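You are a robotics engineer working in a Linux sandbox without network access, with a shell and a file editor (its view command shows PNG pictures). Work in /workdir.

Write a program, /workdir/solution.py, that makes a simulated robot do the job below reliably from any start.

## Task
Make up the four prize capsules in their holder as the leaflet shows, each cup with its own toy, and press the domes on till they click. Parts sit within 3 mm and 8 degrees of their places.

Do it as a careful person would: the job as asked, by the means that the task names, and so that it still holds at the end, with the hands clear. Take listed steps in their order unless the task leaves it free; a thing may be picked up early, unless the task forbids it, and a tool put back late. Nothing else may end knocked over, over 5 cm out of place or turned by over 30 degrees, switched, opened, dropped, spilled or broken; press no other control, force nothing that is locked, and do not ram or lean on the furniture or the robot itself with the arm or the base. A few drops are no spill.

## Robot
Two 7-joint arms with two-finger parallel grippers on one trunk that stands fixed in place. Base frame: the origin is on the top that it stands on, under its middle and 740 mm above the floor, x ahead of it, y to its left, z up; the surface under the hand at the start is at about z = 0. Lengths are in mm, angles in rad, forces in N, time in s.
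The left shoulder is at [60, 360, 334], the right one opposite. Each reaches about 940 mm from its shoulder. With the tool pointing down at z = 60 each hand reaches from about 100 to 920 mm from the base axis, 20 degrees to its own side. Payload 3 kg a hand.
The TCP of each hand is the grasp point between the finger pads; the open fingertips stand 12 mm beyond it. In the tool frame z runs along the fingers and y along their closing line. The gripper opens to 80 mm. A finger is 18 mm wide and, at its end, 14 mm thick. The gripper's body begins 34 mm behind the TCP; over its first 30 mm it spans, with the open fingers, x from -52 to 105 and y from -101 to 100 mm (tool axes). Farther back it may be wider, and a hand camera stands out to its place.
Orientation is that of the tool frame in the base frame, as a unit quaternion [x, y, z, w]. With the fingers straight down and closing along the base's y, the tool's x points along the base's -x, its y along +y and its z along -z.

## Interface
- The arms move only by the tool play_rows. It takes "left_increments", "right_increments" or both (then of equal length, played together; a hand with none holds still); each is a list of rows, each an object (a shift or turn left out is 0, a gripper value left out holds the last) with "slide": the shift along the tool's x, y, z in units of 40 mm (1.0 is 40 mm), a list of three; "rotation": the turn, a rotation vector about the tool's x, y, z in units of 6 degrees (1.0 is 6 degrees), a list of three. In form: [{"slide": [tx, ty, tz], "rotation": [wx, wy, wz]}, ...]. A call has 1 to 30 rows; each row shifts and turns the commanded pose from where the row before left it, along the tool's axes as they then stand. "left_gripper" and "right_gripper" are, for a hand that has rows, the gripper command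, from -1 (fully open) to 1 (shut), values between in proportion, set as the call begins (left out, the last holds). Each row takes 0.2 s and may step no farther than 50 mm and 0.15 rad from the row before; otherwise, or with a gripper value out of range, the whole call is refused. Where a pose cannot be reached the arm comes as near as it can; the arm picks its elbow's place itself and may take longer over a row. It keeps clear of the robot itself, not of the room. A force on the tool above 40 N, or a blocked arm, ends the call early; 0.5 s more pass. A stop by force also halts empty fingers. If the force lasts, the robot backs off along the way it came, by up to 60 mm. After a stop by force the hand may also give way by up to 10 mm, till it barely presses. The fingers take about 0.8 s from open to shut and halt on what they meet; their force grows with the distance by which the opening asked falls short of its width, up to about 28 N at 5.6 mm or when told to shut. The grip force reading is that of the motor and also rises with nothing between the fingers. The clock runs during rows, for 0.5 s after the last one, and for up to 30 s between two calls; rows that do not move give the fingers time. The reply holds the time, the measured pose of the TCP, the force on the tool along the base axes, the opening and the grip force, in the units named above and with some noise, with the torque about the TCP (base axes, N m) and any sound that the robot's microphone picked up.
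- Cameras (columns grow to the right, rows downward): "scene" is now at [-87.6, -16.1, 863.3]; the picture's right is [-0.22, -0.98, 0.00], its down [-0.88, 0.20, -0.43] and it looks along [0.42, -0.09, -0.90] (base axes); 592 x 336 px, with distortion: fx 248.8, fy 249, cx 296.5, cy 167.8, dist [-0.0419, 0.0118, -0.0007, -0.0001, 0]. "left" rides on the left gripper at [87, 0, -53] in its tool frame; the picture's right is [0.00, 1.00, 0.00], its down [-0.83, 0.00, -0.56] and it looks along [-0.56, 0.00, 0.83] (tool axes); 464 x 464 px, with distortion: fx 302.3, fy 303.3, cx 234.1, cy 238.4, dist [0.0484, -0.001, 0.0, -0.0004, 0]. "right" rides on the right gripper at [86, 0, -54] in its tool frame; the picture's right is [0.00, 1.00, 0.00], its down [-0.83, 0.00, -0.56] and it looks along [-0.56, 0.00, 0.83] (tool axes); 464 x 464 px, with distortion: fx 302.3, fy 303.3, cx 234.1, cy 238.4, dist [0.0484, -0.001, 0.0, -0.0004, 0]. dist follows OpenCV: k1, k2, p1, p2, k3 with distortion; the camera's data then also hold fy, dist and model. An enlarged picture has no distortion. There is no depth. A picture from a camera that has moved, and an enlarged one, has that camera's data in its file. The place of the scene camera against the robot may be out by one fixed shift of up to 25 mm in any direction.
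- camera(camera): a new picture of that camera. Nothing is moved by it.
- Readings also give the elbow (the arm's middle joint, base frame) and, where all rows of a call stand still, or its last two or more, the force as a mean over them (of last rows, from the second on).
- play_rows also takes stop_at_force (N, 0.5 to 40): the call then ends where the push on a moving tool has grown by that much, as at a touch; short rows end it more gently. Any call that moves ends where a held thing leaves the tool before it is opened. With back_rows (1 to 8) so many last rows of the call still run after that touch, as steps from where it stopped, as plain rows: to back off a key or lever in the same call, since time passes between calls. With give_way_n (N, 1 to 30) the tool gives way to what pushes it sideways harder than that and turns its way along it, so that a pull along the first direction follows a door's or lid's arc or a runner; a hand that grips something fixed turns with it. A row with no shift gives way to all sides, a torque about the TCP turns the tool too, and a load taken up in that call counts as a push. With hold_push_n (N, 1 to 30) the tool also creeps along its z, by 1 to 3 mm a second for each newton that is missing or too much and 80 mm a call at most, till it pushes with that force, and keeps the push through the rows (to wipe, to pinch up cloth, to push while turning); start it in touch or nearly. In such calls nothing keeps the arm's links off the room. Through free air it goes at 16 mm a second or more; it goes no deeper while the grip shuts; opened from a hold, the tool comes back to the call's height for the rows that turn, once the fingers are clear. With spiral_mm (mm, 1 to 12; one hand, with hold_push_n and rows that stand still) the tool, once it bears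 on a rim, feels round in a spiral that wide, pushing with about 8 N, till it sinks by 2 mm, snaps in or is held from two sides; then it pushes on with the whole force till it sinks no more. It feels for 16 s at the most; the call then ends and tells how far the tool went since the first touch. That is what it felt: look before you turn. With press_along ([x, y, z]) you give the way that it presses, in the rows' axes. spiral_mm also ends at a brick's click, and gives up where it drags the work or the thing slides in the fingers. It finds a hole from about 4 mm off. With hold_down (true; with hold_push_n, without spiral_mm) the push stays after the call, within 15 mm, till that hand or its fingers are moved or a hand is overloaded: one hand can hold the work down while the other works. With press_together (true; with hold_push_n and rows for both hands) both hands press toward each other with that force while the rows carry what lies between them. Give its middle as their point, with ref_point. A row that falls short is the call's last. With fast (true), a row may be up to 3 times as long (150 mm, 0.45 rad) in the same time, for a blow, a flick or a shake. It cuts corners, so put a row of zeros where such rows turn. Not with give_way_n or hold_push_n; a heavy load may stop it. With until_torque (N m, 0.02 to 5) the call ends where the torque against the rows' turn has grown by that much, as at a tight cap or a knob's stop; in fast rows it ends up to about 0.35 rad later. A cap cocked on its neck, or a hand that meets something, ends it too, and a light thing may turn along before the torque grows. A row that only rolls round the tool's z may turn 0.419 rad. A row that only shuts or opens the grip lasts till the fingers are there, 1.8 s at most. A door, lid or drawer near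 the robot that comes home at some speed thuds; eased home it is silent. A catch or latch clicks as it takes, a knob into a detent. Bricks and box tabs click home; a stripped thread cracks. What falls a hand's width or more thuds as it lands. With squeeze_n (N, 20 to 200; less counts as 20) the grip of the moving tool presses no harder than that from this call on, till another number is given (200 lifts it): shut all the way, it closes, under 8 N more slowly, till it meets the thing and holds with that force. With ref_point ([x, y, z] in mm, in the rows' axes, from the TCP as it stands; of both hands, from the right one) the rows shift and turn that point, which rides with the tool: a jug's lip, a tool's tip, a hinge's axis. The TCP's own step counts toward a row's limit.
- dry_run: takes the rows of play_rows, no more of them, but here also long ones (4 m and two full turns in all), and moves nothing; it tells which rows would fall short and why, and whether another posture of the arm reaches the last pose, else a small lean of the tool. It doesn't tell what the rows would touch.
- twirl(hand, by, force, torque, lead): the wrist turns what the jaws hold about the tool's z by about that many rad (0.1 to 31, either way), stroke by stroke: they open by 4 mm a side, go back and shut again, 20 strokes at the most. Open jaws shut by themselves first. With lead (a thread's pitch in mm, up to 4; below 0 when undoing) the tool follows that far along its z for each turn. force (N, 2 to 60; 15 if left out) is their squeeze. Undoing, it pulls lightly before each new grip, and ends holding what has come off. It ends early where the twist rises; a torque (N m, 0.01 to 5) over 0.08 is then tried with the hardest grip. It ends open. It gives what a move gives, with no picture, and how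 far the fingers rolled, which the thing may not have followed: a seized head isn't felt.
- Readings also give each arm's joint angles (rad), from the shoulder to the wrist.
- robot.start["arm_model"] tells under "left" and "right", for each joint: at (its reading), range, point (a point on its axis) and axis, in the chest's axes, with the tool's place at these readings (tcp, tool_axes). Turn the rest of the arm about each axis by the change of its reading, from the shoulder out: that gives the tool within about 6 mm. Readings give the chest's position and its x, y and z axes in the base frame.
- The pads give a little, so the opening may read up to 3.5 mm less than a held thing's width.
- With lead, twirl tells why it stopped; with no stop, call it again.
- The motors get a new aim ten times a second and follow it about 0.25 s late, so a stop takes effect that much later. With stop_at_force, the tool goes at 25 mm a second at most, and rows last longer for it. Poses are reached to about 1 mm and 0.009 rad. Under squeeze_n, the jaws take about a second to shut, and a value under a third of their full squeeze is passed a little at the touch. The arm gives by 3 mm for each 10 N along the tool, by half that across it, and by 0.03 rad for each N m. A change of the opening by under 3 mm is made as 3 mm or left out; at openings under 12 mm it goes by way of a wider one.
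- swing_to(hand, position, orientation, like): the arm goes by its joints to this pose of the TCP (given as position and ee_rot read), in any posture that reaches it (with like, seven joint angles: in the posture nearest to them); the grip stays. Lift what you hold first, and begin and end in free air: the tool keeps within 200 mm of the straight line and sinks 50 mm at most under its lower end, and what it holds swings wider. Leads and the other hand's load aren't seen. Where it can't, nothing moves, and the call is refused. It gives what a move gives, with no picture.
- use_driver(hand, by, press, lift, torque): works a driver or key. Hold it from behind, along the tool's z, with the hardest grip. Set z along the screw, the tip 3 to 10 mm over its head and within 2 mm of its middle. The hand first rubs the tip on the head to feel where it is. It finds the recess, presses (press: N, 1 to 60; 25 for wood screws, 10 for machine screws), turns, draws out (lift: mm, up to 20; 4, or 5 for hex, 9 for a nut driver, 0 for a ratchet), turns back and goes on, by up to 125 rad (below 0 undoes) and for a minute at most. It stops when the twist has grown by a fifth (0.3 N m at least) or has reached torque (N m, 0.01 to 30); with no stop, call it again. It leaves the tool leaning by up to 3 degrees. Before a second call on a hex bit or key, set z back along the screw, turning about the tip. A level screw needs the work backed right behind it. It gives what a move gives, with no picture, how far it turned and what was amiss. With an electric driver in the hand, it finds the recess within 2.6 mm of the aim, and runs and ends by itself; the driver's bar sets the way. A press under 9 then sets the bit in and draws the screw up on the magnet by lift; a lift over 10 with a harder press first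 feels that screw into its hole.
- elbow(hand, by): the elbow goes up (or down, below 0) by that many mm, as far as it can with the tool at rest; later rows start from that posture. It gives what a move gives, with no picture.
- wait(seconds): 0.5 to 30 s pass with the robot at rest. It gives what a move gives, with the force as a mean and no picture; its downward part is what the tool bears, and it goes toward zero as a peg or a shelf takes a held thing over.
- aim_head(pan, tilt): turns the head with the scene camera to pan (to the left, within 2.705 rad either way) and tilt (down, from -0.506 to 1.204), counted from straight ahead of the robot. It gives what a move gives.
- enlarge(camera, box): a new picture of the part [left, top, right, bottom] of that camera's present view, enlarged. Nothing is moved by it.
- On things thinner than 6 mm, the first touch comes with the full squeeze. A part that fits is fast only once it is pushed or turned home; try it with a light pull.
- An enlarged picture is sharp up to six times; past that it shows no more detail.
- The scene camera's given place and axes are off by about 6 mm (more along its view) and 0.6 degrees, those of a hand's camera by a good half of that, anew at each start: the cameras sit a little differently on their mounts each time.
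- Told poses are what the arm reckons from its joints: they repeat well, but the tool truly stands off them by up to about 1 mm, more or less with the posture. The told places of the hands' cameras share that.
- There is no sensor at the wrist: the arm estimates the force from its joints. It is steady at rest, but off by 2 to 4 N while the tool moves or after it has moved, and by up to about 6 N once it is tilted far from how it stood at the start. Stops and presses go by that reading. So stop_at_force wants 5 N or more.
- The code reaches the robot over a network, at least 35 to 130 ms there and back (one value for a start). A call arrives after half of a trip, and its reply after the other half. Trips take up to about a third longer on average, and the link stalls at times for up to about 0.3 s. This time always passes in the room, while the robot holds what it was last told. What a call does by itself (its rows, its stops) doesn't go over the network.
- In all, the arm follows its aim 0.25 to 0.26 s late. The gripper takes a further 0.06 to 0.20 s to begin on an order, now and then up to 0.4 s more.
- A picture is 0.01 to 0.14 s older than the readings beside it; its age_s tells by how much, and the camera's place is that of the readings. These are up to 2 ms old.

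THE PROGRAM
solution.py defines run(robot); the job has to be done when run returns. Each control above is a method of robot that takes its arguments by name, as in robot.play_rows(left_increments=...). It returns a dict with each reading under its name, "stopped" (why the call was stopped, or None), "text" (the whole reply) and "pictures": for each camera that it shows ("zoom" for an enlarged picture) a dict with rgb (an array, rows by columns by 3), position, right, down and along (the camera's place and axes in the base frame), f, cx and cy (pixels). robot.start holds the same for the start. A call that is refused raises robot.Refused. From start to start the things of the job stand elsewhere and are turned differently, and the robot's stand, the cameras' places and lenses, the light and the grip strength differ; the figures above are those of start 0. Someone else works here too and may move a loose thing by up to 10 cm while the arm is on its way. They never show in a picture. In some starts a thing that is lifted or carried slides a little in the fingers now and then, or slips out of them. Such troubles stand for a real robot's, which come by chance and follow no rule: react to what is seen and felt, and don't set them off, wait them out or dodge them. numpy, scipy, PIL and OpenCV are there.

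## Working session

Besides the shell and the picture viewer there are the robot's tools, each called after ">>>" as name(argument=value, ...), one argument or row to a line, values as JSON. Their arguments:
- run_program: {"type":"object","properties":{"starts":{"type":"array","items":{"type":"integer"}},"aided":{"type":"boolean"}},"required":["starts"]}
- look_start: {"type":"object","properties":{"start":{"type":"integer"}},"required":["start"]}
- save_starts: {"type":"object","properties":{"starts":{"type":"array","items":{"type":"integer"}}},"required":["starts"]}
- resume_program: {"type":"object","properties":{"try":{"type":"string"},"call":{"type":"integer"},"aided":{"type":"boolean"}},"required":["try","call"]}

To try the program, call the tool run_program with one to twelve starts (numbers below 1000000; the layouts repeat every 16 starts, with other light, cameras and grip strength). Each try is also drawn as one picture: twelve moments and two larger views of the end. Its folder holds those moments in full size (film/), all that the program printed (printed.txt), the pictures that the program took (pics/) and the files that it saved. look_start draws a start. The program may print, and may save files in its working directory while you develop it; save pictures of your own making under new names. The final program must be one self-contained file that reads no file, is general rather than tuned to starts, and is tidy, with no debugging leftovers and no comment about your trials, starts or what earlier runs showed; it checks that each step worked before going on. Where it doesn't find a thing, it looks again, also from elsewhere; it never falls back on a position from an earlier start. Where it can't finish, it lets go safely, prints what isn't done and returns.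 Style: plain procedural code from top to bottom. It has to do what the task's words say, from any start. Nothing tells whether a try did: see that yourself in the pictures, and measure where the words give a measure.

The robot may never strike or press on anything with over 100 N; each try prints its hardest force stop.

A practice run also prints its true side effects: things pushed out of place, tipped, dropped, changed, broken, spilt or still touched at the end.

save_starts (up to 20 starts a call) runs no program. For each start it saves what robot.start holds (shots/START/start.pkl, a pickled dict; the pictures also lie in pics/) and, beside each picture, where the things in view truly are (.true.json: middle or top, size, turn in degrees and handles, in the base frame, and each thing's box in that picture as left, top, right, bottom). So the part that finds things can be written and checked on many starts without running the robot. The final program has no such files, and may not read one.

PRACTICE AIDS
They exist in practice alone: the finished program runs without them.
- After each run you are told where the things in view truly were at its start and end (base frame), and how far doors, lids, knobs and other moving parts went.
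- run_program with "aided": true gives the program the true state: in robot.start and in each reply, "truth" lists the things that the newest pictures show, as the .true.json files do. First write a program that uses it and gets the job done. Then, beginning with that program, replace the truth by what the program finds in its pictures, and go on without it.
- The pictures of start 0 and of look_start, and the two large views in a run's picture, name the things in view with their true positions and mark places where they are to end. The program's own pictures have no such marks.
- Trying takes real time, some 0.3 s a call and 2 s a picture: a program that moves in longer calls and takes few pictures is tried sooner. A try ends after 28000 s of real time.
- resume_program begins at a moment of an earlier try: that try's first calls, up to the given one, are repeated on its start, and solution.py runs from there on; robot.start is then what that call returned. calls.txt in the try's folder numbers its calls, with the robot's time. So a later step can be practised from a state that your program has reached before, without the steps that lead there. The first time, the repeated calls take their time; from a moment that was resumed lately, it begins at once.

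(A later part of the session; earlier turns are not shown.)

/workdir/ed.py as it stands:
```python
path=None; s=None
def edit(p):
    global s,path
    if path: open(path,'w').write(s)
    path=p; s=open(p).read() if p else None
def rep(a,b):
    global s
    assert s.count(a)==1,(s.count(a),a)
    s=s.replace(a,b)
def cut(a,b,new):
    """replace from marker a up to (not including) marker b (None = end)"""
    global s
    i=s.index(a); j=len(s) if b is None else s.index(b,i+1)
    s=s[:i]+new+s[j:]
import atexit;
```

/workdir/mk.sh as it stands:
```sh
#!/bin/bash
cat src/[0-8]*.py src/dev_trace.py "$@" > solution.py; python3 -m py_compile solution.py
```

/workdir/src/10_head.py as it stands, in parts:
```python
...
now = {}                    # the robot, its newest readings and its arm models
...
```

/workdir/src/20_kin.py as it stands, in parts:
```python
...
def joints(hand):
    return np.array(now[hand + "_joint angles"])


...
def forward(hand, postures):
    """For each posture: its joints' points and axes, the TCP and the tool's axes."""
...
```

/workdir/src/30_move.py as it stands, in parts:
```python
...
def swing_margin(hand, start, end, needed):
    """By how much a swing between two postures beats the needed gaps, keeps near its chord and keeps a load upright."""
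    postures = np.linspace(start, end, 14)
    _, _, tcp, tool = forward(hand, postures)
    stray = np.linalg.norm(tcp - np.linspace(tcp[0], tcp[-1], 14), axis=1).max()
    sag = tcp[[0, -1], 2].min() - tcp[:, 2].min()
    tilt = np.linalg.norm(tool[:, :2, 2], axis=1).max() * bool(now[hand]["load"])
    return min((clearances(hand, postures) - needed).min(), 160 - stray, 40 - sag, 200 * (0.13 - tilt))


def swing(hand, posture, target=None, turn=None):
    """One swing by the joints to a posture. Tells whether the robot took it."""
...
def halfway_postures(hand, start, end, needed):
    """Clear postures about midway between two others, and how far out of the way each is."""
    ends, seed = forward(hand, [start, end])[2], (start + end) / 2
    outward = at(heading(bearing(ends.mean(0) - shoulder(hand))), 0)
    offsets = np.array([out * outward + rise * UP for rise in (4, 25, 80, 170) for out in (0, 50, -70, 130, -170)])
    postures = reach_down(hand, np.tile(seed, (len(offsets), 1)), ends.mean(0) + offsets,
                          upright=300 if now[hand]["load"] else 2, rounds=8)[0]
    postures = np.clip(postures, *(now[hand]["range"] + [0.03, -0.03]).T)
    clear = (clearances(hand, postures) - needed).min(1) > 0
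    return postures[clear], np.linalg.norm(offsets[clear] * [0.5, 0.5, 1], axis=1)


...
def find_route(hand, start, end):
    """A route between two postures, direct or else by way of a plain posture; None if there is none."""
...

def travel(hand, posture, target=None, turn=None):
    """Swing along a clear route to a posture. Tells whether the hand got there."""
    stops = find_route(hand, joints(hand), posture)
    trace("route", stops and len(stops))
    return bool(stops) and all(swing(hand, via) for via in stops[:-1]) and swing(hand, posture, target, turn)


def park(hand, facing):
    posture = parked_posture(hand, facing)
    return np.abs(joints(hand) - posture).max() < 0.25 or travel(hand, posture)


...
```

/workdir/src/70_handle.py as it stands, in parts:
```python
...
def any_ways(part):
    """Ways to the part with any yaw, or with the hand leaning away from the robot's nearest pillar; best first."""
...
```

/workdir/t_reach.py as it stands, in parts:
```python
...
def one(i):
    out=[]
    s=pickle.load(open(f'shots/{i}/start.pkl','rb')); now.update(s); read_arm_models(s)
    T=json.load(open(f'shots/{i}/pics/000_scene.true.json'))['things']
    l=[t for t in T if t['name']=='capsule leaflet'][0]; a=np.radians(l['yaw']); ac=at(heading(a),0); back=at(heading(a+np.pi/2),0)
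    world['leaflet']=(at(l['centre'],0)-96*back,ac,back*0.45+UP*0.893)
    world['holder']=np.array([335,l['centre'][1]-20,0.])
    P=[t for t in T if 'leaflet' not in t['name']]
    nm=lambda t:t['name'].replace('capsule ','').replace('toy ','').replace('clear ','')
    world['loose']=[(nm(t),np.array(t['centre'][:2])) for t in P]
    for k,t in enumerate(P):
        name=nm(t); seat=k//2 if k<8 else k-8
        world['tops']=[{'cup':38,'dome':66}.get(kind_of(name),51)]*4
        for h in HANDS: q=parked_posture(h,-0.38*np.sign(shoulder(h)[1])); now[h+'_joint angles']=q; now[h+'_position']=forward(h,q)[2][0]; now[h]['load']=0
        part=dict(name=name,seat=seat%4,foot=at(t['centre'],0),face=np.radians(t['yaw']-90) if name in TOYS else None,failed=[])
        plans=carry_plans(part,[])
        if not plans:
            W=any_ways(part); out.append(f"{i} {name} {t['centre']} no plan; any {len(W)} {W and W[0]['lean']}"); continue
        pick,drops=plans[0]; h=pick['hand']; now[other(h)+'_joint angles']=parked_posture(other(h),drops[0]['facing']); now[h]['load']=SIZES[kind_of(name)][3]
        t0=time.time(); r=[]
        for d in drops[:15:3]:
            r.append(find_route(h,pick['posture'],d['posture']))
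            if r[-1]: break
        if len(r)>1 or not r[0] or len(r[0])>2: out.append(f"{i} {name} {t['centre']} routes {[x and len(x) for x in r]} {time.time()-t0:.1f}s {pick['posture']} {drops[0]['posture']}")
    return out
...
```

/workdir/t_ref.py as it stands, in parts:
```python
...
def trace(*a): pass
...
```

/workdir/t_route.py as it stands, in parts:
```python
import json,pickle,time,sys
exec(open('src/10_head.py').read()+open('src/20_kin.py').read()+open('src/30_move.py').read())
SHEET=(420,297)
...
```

```bash
cd /workdir && python3 - <<'E'
from ed import *
edit('src/30_move.py')
rep("200 * (0.13 - tilt))","100 * (0.5 - tilt))")
rep("upright=300 if now[hand][\"load\"] else 2, rounds=8","upright=40 if now[hand][\"load\"] else 2, rounds=8")
cut("def travel(","def park(",'''def in_stages(hand, start, end):
    """The postures along a swing at which to pause, since a load may tip only a little in each."""
    postures, stages = np.linspace(start, end, 41), [0]
    tools = forward(hand, postures)[3]
    for index in range(2, len(tools)) if now[hand]["load"] else []:
        first, tool = tools[stages[-1]], tools[index]
        if min(first[:, 2] @ tool[:, 2], first[2] @ tool[2]) < np.cos(0.15):
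            stages.append(index - 1)
    return [*postures[stages[1:]], end]


def travel(hand, posture, target=None, turn=None):
    """Swing along a clear route to a posture. Tells whether the hand got there."""
    stops = find_route(hand, joints(hand), posture)
    if not stops:
        trace("route None")
        return False
    stops = [stage for start, end in zip([joints(hand)] + stops, stops) for stage in in_stages(hand, start, end)]
    trace("route", len(stops))
    return all(swing(hand, via) for via in stops[:-1]) and swing(hand, posture, target, turn)


''')
edit('t_reach.py')
rep("        if len(r)>1 or not r[0] or len(r[0])>2: out","        n=r[-1] and sum(len(in_stages(h,a,b)) for a,b in zip([pick['posture']]+r[-1],r[-1]))\n        if len(r)>1 or not r[0] or n>3: out")
rep("{time.time()-t0:.1f}s","{n} {time.time()-t0:.1f}s")
rep("W=any_ways(part); out.append(","continue; out.append(")
edit(None)
E
OMP_NUM_THREADS=1 python3 t_reach.py | cut -c1-70; ./mk.sh
```

```text
1 dome [284.0, -431.0, 16.0] routes [2] 5 0.1s [-0.73  0.25  0.62  2.7
2 dome [262.0, -409.0, 16.0] routes [2] 5 0.1s [-0.64  0.2   0.62  2.8
3 chick [282.0, -512.0, 16.0] routes [5] 5 0.8s [ 1.47  1.37 -1.41  2.
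3 dome [447.0, -353.0, 16.0] routes [4] 4 0.5s [0.02 0.2  0.   2.75 0.
3 dome [447.0, -255.0, 16.0] routes [4] 4 0.5s [ 1.01  0.91 -0.    1.4
4 dome [438.0, -273.0, 16.0] routes [4] 4 0.4s [ 1.03  0.94 -0.    1.3
6 pink cup [377.0, 467.0, 13.0] routes [4] 4 0.5s [-0.32  0.07 -0.    
6 dome [434.0, -230.0, 16.0] routes [4] 4 0.5s [ 0.33  0.21 -0.    2.7
7 pink cup [283.0, 445.0, 13.0] routes [2] 4 0.1s [ 0.22  0.25 -0.78  
7 frog [90.0, -152.0, 15.0] routes [4] 4 0.4s [ 0.3   0.91  1.16  2.25
7 dome [284.0, -253.0, 16.0] routes [4] 4 0.5s [1.22 0.7  0.   1.79 0.
9 doll [87.0, 92.0, 16.0] routes [4] 4 0.5s [ 0.17  0.79  1.21  2.44 -
9 dome [311.0, -425.0, 16.0] routes [2] 5 0.1s [ 0.18  0.3  -0.61  2.6
11 orange cup [44.0, 148.0, 13.0] routes [4] 9 0.3s [ 2.28  0.2  -0.85
12 doll [253.0, -387.0, 16.0] routes [3] 7 0.1s [ 0.65  0.13 -0.96  2.
12 dome [160.0, -190.0, 16.0] routes [4] 4 0.5s [ 1.39  0.5  -0.    2.
13 purple cup [246.0, 430.0, 13.0] routes [2] 4 0.2s [-0.83  0.15  0.6
14 dome [275.0, -467.0, 16.0] routes [2] 6 0.2s [-0.89  0.26  0.62  2.
15 dome [248.0, -392.0, 16.0] routes [2] 4 0.1s [ 0.09  0.17 -0.43  2.
```

>>> run_program(
  starts=[1,3,5,14],
  aided=true,
)

```text
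start 1: the program crashed; ended at 387 s after 288 calls; force stops 0; side effects: none; picture: runs/035_start1/film.png
truly, at the start (base frame, mm): pink capsule cup middle [233.0, 306.0, 13.0], turned 98.0 degrees; toy doll middle [262.0, -239.0, 16.0], turned 16.0 degrees; blue capsule cup middle [210.0, 135.0, 13.0], turned -11.0 degrees; toy cat middle [176.0, -242.0, 18.0], turned 148.0 degrees; orange capsule cup middle [445.0, -29.0, 13.0], turned -89.0 degrees; toy chick middle [367.0, -490.0, 16.0], turned -82.0 degrees; purple capsule cup middle [210.0, -93.0, 13.0], turned 52.0 degrees; toy frog middle [405.0, -182.0, 15.0], turned -104.0 degrees; clear capsule dome middle [428.0, -462.0, 16.0], turned -180.0 degrees; clear capsule dome middle [284.0, -431.0, 16.0], turned 121.0 degrees; clear capsule dome middle [395.0, -591.0, 16.0], turned -163.0 degrees; capsule leaflet middle [619.0, -154.0, 133.0], turned -89.0 degrees; gift box leaflet middle [901.0, 230.0, 133.0], turned 90.0 degrees
truly, at the end (base frame, mm): pink capsule cup middle [340.0, -10.0, 25.0], turned -7.0 degrees; toy doll middle [341.0, -11.0, 32.0], turned -91.0 degrees; blue capsule cup middle [340.0, -90.0, 25.0], turned -26.0 degrees; toy cat middle [341.0, -89.0, 34.0], turned -90.0 degrees; orange capsule cup middle [340.0, -170.0, 25.0], turned -104.0 degrees; toy chick middle [339.0, -170.0, 32.0], turned -91.0 degrees; purple capsule cup middle [340.0, -250.0, 25.0], turned 82.0 degrees; toy frog middle [340.0, -250.0, 31.0], turned -91.0 degrees; clear capsule dome middle [339.0, -10.0, 52.0], turned -88.0 degrees; capsule leaflet middle [619.0, -154.0, 133.0], turned -89.0 degrees
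Traceback (most recent call last):
  File "solution.py", line 1436, in run
    make_up_capsules()
    ~~~~~~~~~~~~~~~~^^
  File "solution.py", line 1411, in make_up_capsules
    put_in(names[0], seat)
    ~~~~~~^^^^^^^^^^^^^^^^
  File "solution.py", line 1391, in put_in
    if press_home(hand, part) if name == "dome" else measure(hand, part, 6) and sits_right(part, middle_of_seat(hand, part)):
       ~~~~~~~~~~^^^^^^^^^^^^
  File "solution.py", line 1318, in press_home
    trace("press", position(hand) - loose, now[hand + "_wrist_force"] - [0, 0, unloaded], now["clicks"] - clicks)
                                           ~~~~~~~~~~~~~~~~~~~~~~~~~~~^~~~~~~~~~~~~~~~~~
TypeError: unsupported operand type(s) for -: 'list' and 'list'

start 3: the program crashed; ended at 1029 s after 637 calls; force stops 0; side effects: none; picture: runs/035_start3/film.png
truly, at the start (base frame, mm): pink capsule cup middle [180.0, -80.0, 13.0], turned -157.0 degrees; toy doll middle [229.0, 125.0, 16.0], turned 54.0 degrees; blue capsule cup middle [310.0, 155.0, 13.0], turned -140.0 degrees; toy cat middle [235.0, -264.0, 18.0], turned -169.0 degrees; orange capsule cup middle [314.0, 339.0, 13.0], turned 96.0 degrees; toy chick middle [282.0, -512.0, 16.0], turned 133.0 degrees; purple capsule cup middle [444.0, -117.0, 13.0], turned 71.0 degrees; toy frog middle [93.0, 215.0, 15.0], turned -27.0 degrees; clear capsule dome middle [447.0, -353.0, 16.0], turned 132.0 degrees; clear capsule dome middle [273.0, -200.0, 16.0], turned -87.0 degrees; clear capsule dome middle [447.0, -255.0, 16.0], turned -158.0 degrees; capsule leaflet middle [632.0, -41.0, 133.0], turned -95.0 degrees
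truly, at the end (base frame, mm): pink capsule cup middle [339.0, -10.0, 25.0], turned -129.0 degrees; toy doll middle [340.0, -10.0, 32.0], turned -91.0 degrees; blue capsule cup middle [340.0, -90.0, 25.0], turned -125.0 degrees; toy cat middle [178.0, -275.0, 12.0], turned 102.0 degrees; orange capsule cup middle [340.0, -170.0, 25.0], turned 142.0 degrees; toy chick middle [340.0, -170.0, 32.0], turned -91.0 degrees; purple capsule cup middle [340.0, -249.0, 25.0], turned 70.0 degrees; toy frog middle [339.0, -250.0, 31.0], turned -89.0 degrees; clear capsule dome middle [447.0, -353.0, 16.0], turned 132.0 degrees; clear capsule dome middle [340.0, -10.0, 52.0], turned -57.0 degrees; clear capsule dome middle [447.0, -255.0, 16.0], turned -158.0 degrees; capsule leaflet middle [632.0, -41.0, 133.0], turned -95.0 degrees
Traceback (most recent call last):
  File "solution.py", line 1436, in run
    make_up_capsules()
    ~~~~~~~~~~~~~~~~^^
  File "solution.py", line 1411, in make_up_capsules
    put_in(names[0], seat)
    ~~~~~~^^^^^^^^^^^^^^^^
  File "solution.py", line 1391, in put_in
    if press_home(hand, part) if name == "dome" else measure(hand, part, 6) and sits_right(part, middle_of_seat(hand, part)):
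       ~~~~~~~~~~^^^^^^^^^^^^
  File "solution.py", line 1318, in press_home
    trace("press", position(hand) - loose, now[hand + "_wrist_force"] - [0, 0, unloaded], now["clicks"] - clicks)
                                           ~~~~~~~~~~~~~~~~~~~~~~~~~~~^~~~~~~~~~~~~~~~~~
TypeError: unsupported operand type(s) for -: 'list' and 'list'

start 5: the program crashed; ended at 498 s after 325 calls; force stops 0; side effects: none; picture: runs/035_start5/film.png
truly, at the start (base frame, mm): pink capsule cup middle [217.0, 192.0, 13.0], turned -25.0 degrees; toy doll middle [441.0, -195.0, 16.0], turned 13.0 degrees; blue capsule cup middle [428.0, 73.0, 13.0], turned -120.0 degrees; toy cat middle [130.0, -204.0, 18.0], turned -153.0 degrees; orange capsule cup middle [318.0, 124.0, 13.0], turned -47.0 degrees; toy chick middle [194.0, -335.0, 16.0], turned 66.0 degrees; purple capsule cup middle [248.0, -148.0, 13.0], turned -75.0 degrees; toy frog middle [439.0, -41.0, 15.0], turned -47.0 degrees; clear capsule dome middle [433.0, -486.0, 16.0], turned 76.0 degrees; clear capsule dome middle [244.0, -263.0, 16.0], turned -140.0 degrees; clear capsule dome middle [442.0, -336.0, 16.0], turned -108.0 degrees; capsule leaflet middle [621.0, -170.0, 133.0], turned -98.0 degrees
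truly, at the end (base frame, mm): pink capsule cup middle [340.0, -110.0, 25.0], turned -70.0 degrees; toy doll middle [341.0, -110.0, 32.0], turned -90.0 degrees; blue capsule cup middle [340.0, -191.0, 25.0], turned -120.0 degrees; orange capsule cup middle [339.0, -270.0, 25.0], turned -16.0 degrees; toy chick middle [339.0, -269.0, 32.0], turned -91.0 degrees; purple capsule cup middle [340.0, -350.0, 25.0], turned -90.0 degrees; toy frog middle [340.0, -350.0, 31.0], turned -90.0 degrees; clear capsule dome middle [433.0, -486.0, 16.0], turned 76.0 degrees; clear capsule dome middle [340.0, -110.0, 52.0], turned -155.0 degrees; clear capsule dome middle [442.0, -336.0, 16.0], turned -108.0 degrees; capsule leaflet middle [621.0, -170.0, 133.0], turned -98.0 degrees
Traceback (most recent call last):
  File "solution.py", line 1436, in run
    make_up_capsules()
    ~~~~~~~~~~~~~~~~^^
  File "solution.py", line 1411, in make_up_capsules
    put_in(names[0], seat)
    ~~~~~~^^^^^^^^^^^^^^^^
  File "solution.py", line 1391, in put_in
    if press_home(hand, part) if name == "dome" else measure(hand, part, 6) and sits_right(part, middle_of_seat(hand, part)):
       ~~~~~~~~~~^^^^^^^^^^^^
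  File "solution.py", line 1318, in press_home
    trace("press", position(hand) - loose, now[hand + "_wrist_force"] - [0, 0, unloaded], now["clicks"] - clicks)
                                           ~~~~~~~~~~~~~~~~~~~~~~~~~~~^~~~~~~~~~~~~~~~~~
TypeError: unsupported operand type(s) for -: 'list' and 'list'

start 14: the program crashed; ended at 399 s after 291 calls; force stops 0; side effects: none; picture: runs/035_start14/film.png
truly, at the start (base frame, mm): pink capsule cup middle [434.0, 398.0, 13.0], turned 24.0 degrees; toy doll middle [253.0, 74.0, 16.0], turned 46.0 degrees; blue capsule cup middle [134.0, 115.0, 13.0], turned -17.0 degrees; toy cat middle [421.0, -197.0, 18.0], turned 151.0 degrees; orange capsule cup middle [69.0, 217.0, 13.0], turned -150.0 degrees; toy chick middle [233.0, -138.0, 16.0], turned -104.0 degrees; purple capsule cup middle [471.0, 305.0, 13.0], turned 128.0 degrees; toy frog middle [183.0, -90.0, 15.0], turned -168.0 degrees; clear capsule dome middle [183.0, -209.0, 16.0], turned 71.0 degrees; clear capsule dome middle [275.0, -467.0, 16.0], turned 178.0 degrees; clear capsule dome middle [434.0, -33.0, 16.0], turned -105.0 degrees; clear capsule dome middle [391.0, -345.0, 16.0], turned -81.0 degrees; capsule leaflet middle [616.0, 8.0, 133.0], turned -101.0 degrees; gift box leaflet middle [901.0, 330.0, 133.0], turned 90.0 degrees
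truly, at the end (base frame, mm): pink capsule cup middle [340.0, 90.0, 25.0], turned 10.0 degrees; toy doll middle [340.0, 90.0, 32.0], turned -91.0 degrees; blue capsule cup middle [341.0, 10.0, 25.0], turned -47.0 degrees; orange capsule cup middle [340.0, -70.0, 25.0], turned 136.0 degrees; toy chick middle [340.0, -71.0, 32.0], turned -90.0 degrees; purple capsule cup middle [340.0, -150.0, 25.0], turned 113.0 degrees; toy frog middle [340.0, -150.0, 31.0], turned -90.0 degrees; clear capsule dome middle [341.0, 90.0, 52.0], turned 176.0 degrees; clear capsule dome middle [275.0, -467.0, 16.0], turned 178.0 degrees; clear capsule dome middle [458.0, 20.0, 16.0], turned -104.0 degrees; clear capsule dome middle [391.0, -345.0, 16.0], turned -81.0 degrees; capsule leaflet middle [616.0, 8.0, 133.0], turned -101.0 degrees
Traceback (most recent call last):
  File "solution.py", line 1436, in run
    make_up_capsules()
    ~~~~~~~~~~~~~~~~^^
  File "solution.py", line 1411, in make_up_capsules
    put_in(names[0], seat)
    ~~~~~~^^^^^^^^^^^^^^^^
  File "solution.py", line 1391, in put_in
    if press_home(hand, part) if name == "dome" else measure(hand, part, 6) and sits_right(part, middle_of_seat(hand, part)):
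       ~~~~~~~~~~^^^^^^^^^^^^
  File "solution.py", line 1318, in press_home
    trace("press", position(hand) - loose, now[hand + "_wrist_force"] - [0, 0, unloaded], now["clicks"] - clicks)
                                           ~~~~~~~~~~~~~~~~~~~~~~~~~~~^~~~~~~~~~~~~~~~~~
TypeError: unsupported operand type(s) for -: 'list' and 'list'
```

```bash
cd /workdir && python3 sm.py 035
```

```text
## runs/035_start1 on.py", line 1318, in press_home
    trace("press", position(hand) - loose, now[hand + "_wrist_force"] - [0, 0, unloaded], now["clicks"] - clicks)
                                           ~~~~~~~~~~~~~~~~~~~~~~~~~~~^~~~~~~~~~~~~~~~~~
TypeError: unsupported operand type(s) for -: 'list' and 'list'
[95] STOPPED play_rows stopped in row 4 (right hand): the force on the tool changed by as much as was asked; the commanded pose now lies on the row's   <blue cup 1 >
[286] ===== frog 3 [ 341.59 -249.65   16.  ]
[288] SET RIGHT frog 0.07 [-1.39 -0.48  0.  ] -70.94  <frog 3 >
[307] ===== frog 3 [ 341.54 -249.72   16.  ]
[321] BRING dome 0  right 0.42 6.94
[343] ===== dome 0 [ 278.5 -426.     0. ]
[356] refused it found no way there; nothing moved  <dome 0 >
[356] refused it found no way there; nothing moved  <dome 0 >
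[356] refused it found no way there; nothing moved  <dome 0 >
[356] refused it found no way there; nothing moved  <dome 0 >
 [381]
## runs/035_start14 on.py", line 1318, in press_home
    trace("press", position(hand) - loose, now[hand + "_wrist_force"] - [0, 0, unloaded], now["clicks"] - clicks)
                                           ~~~~~~~~~~~~~~~~~~~~~~~~~~~^~~~~~~~~~~~~~~~~~
TypeError: unsupported operand type(s) for -: 'list' and 'list'
[70] STOPPED play_rows stopped in row 4 (left hand): the force on the tool changed by as much as was asked; the commanded pose now lies on the row's l  <pink cup 0 >
[76] ===== pink cup 0 [341.27  88.97  12.  ]
[113] BRING orange cup 2  right 0.3 4.78
[137] ===== orange cup 2 [120. 140.   0.]
[233] ===== doll 0 [341.93  89.    16.  ]
[234] SET RIGHT doll 0.15 [-1.85  0.44  0.  ] 76.54  <doll 0 >
[253] ===== doll 0 [341.86  89.13  16.  ]
[360] ===== dome 0 [ 182.5 -208.5    0. ]
 [392]
## runs/035_start3 on.py", line 1318, in press_home
    trace("press", position(hand) - loose, now[hand + "_wrist_force"] - [0, 0, unloaded], now["clicks"] - clicks)
                                           ~~~~~~~~~~~~~~~~~~~~~~~~~~~^~~~~~~~~~~~~~~~~~
TypeError: unsupported operand type(s) for -: 'list' and 'list'
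[110] loose  11
[133] held (3, 0.1) 0.75 [ 3.34  0.31 -1.8 ] [-0.19  0.73  0.67] 0.61  <pink cup 0 >
[137] STOPPED play_rows stopped in row 4 (left hand): the force on the tool changed by as much as was asked; the commanded pose now lies on the row's   <pink cup 0 >
[302] STOPPED play_rows stopped in row 5 (left hand): the held thing left the tool; the commanded pose is now the measured one  <cat 1 >
[303] LOST cat [ 234.52 -264.09   45.5 ] 101.5 (None, 0.0) | err [ 34.52 -23.09  47.5 ] tilt 92 yaw err -74.5  <cat 1 >
[310] LOST cat [ 234.52 -264.09    0.  ] 101.5 0 | err [ 34.52 -23.09   2.  ] tilt 92 yaw err -74.5  <cat 1 >
[314] ===== cat 1 [ 208. -243.    0.]
[325] refused it found no way there; nothing moved  <cat 1 >
[351] BRING cat 1  left 0 26.74
[361] NOTE grip failed cat True 0.0 [ 0.34 -0.65  1.4 ]  <cat 1 >
[367] ===== cat 1 [ 203.76 -240.85    0.  ]
[370] refused it found no way there; nothing moved  <cat 1 >
[376] refused it found no way there; nothing moved  <cat 1 >
[376] refused it found no way there; nothing moved  <cat 1 >
[399] BRING cat 1  left 0 26.66
[409] NOTE grip failed cat True 0.0 [0.43 0.34 1.3 ]  <cat 1 >
[415] ===== cat 1 [ 203.97 -242.54    0.  ]
[418] refused it found no way there; nothing moved  <cat 1 >
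[424] BRING cat 1  left 0 23.37
[434] NOTE grip failed cat True 0.0 [0.54 0.31 1.4 ]  <cat 1 >
[440] ===== cat 1 [ 202.56 -247.51    0.  ]
[445] refused it found no way there; nothing moved  <cat 1 >
[469] BRING cat 1  left 0 25.64
[479] NOTE grip failed cat True 0.0 [0.6  0.25 1.1 ]  <cat 1 >
[485] ===== cat 1 [ 199.8  -240.45    0.  ]
[492] refused it found no way there; nothing moved  <cat 1 >
[505] refused it found no way there; nothing moved  <cat 1 >
[516] BRING cat 1  left 0 27.59
[525] NOTE grip failed cat True 0.0 [ 0.28 -0.65  1.2 ]  <cat 1 >
[532] ===== cat 1 [ 198.62 -237.65    0.  ]
[537] refused it found no way there; nothing moved  <cat 1 >
[542] refused it found no way there; nothing moved  <cat 1 >
[547] refused it found no way there; nothing moved  <cat 1 >
[551] BRING cat 1  left 0 25.61
[561] NOTE grip failed cat True 0.0 [ 0.52 -0.84  1.3 ]  <cat 1 >
[567] ===== cat 1 [ 197.28 -238.46    0.  ]
[576] refused it found no way there; nothing moved  <cat 1 >
[587] refused it found no way there; nothing moved  <cat 1 >
[598] BRING cat 1  left 0 27.07
[608] NOTE grip failed cat True 0.0 [0.51 0.38 1.3 ]  <cat 1 >
[614] ===== cat 1 [ 197.09 -237.18    0.  ]
[631] BRING cat 1  left 0 23.5
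[640] NOTE grip failed cat True 0.0 [0.66 0.24 1.2 ]  <cat 1 >
[647] ===== cat 1 [ 197.44 -242.24    0.  ]
[651] BRING cat 1  left 0.15 27.5
[661] NOTE grip failed cat 0.15 0.0 [0.61 0.35 1.9 ]  <cat 1 >
[668] NOTE stuck cat it doesn't get into its place  <cat 1 >
[699] held [ 0.11  0.25 -0.  ] -7.01  <chick 2 >
[713] BRING frog 3  right 0.3 12.44
[738] ===== frog 3 [120. 140.   0.]
[769] ===== frog 3 [ 335.08 -249.56   16.  ]
[781] SET RIGHT frog -0.75 [ 4.67 -0.54  0.  ] 83.36  <frog 3 >
[801] ===== frog 3 [ 334.85 -249.98   16.  ]
[813] BRING cat 1  left 0.15 24.14
[822] NOTE grip failed cat 0.15 0.0 [0.31 0.23 1.3 ]  <cat 1 >
[828] ===== cat 1 [ 191.93 -249.62    0.  ]
[834] BRING cat 1  left 0.15 8.59
[843] NOTE grip failed cat 0.15 0.0 [0.64 0.07 1.9 ]  <cat 1 >
[850] ===== cat 1 [ 191.37 -275.77    0.  ]
[853] BRING cat 1  left 0.15 8.22
[863] NOTE grip failed cat 0.15 0.0 [0.23 0.46 1.5 ]  <cat 1 >
[869] ===== cat 1 [ 191.66 -281.35    0.  ]
[872] BRING cat 1  left 0.15 5.57
[876] NOTE grip failed cat False 41.8 [ 2.59  0.62 42.9 ]  <cat 1 >
[882] ===== cat 1 [ 185.24 -282.      0.  ]
[884] BRING cat 1  left 0.3 11.17
[894] NOTE grip failed cat 0.3 0.0 [0.99 0.26 2.6 ]  <cat 1 >
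[900] ===== cat 1 [ 184.86 -282.1     0.  ]
[902] BRING cat 1  left 0.3 10.8
[912] NOTE grip failed cat 0.3 0.0 [ 0.57 -0.02  3.  ]  <cat 1 >
[918] ===== cat 1 [ 184.4  -282.89    0.  ]
[920] BRING cat 1  left 0.3 9.99
[930] NOTE grip failed cat 0.3 0.0 [ 0.91 -0.32  3.  ]  <cat 1 >
[937] ===== cat 1 [ 184.85 -283.28    0.  ]
[939] BRING cat 1  left 0.3 10.17
[948] NOTE grip failed cat 0.3 0.0 [ 0.96 -0.58  3.  ]  <cat 1 >
[955] ===== cat 1 [ 184.95 -281.8     0.  ]
[957] BRING cat 1  left 0.3 11.04
[967] NOTE grip failed cat 0.3 0.0 [ 0.78 -0.29  2.6 ]  <cat 1 >
[974] ===== cat 1 [ 183.85 -278.71    0.  ]
[976] BRING cat 1  left 0.3 11.77
[985] NOTE grip failed cat 0.3 0.0 [ 1.3  -0.49  2.8 ]  <cat 1 >
[992] NOTE stuck cat it doesn't get into its place  <cat 1 >
 [1022]
## runs/035_start5 on.py", line 1318, in press_home
    trace("press", position(hand) - loose, now[hand + "_wrist_force"] - [0, 0, unloaded], now["clicks"] - clicks)
                                           ~~~~~~~~~~~~~~~~~~~~~~~~~~~^~~~~~~~~~~~~~~~~~
TypeError: unsupported operand type(s) for -: 'list' and 'list'
[116] loose  11
[134] STOPPED play_rows stopped in row 4 (right hand): the force on the tool changed by as much as was asked; the commanded pose now lies on the row's  <pink cup 0 >
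[161] held (3, 0.1) 1.15 [ 1.89  0.31 -1.  ] [0.37 0.67 1.08] 1.0  <blue cup 1 >
[217] held (3, 0.1) 1.25 [ 2.01  0.33 -1.23] [0.64 0.4  1.17] 1.0  <purple cup 3 >
[220] STOPPED play_rows stopped in row 4 (left hand): the force on the tool changed by as much as was asked; the commanded pose now lies on the row's   <purple cup 3 >
[272] ===== doll 0 [ 341.26 -110.26   16.  ]
[274] SET RIGHT doll 0.49 [-1.07  0.99  0.  ] 46.95  <doll 0 >
[293] ===== doll 0 [ 341.23 -110.32   16.  ]
[328] ===== cat 1 [ 340.98 -189.9    16.  ]
[337] BRING chick 2  left 0.42 7.97
[367] ===== chick 2 [ 220. -180.    0.]
[409] ===== chick 2 [ 340.26 -268.76   16.  ]
[441] ===== frog 3 [ 342.07 -351.28   16.  ]
[443] SET RIGHT frog 0.22 [-0.83  1.5   0.  ] 28.91  <frog 3 >
[461] ===== frog 3 [ 341.77 -351.23   16.  ]
 [492]
```

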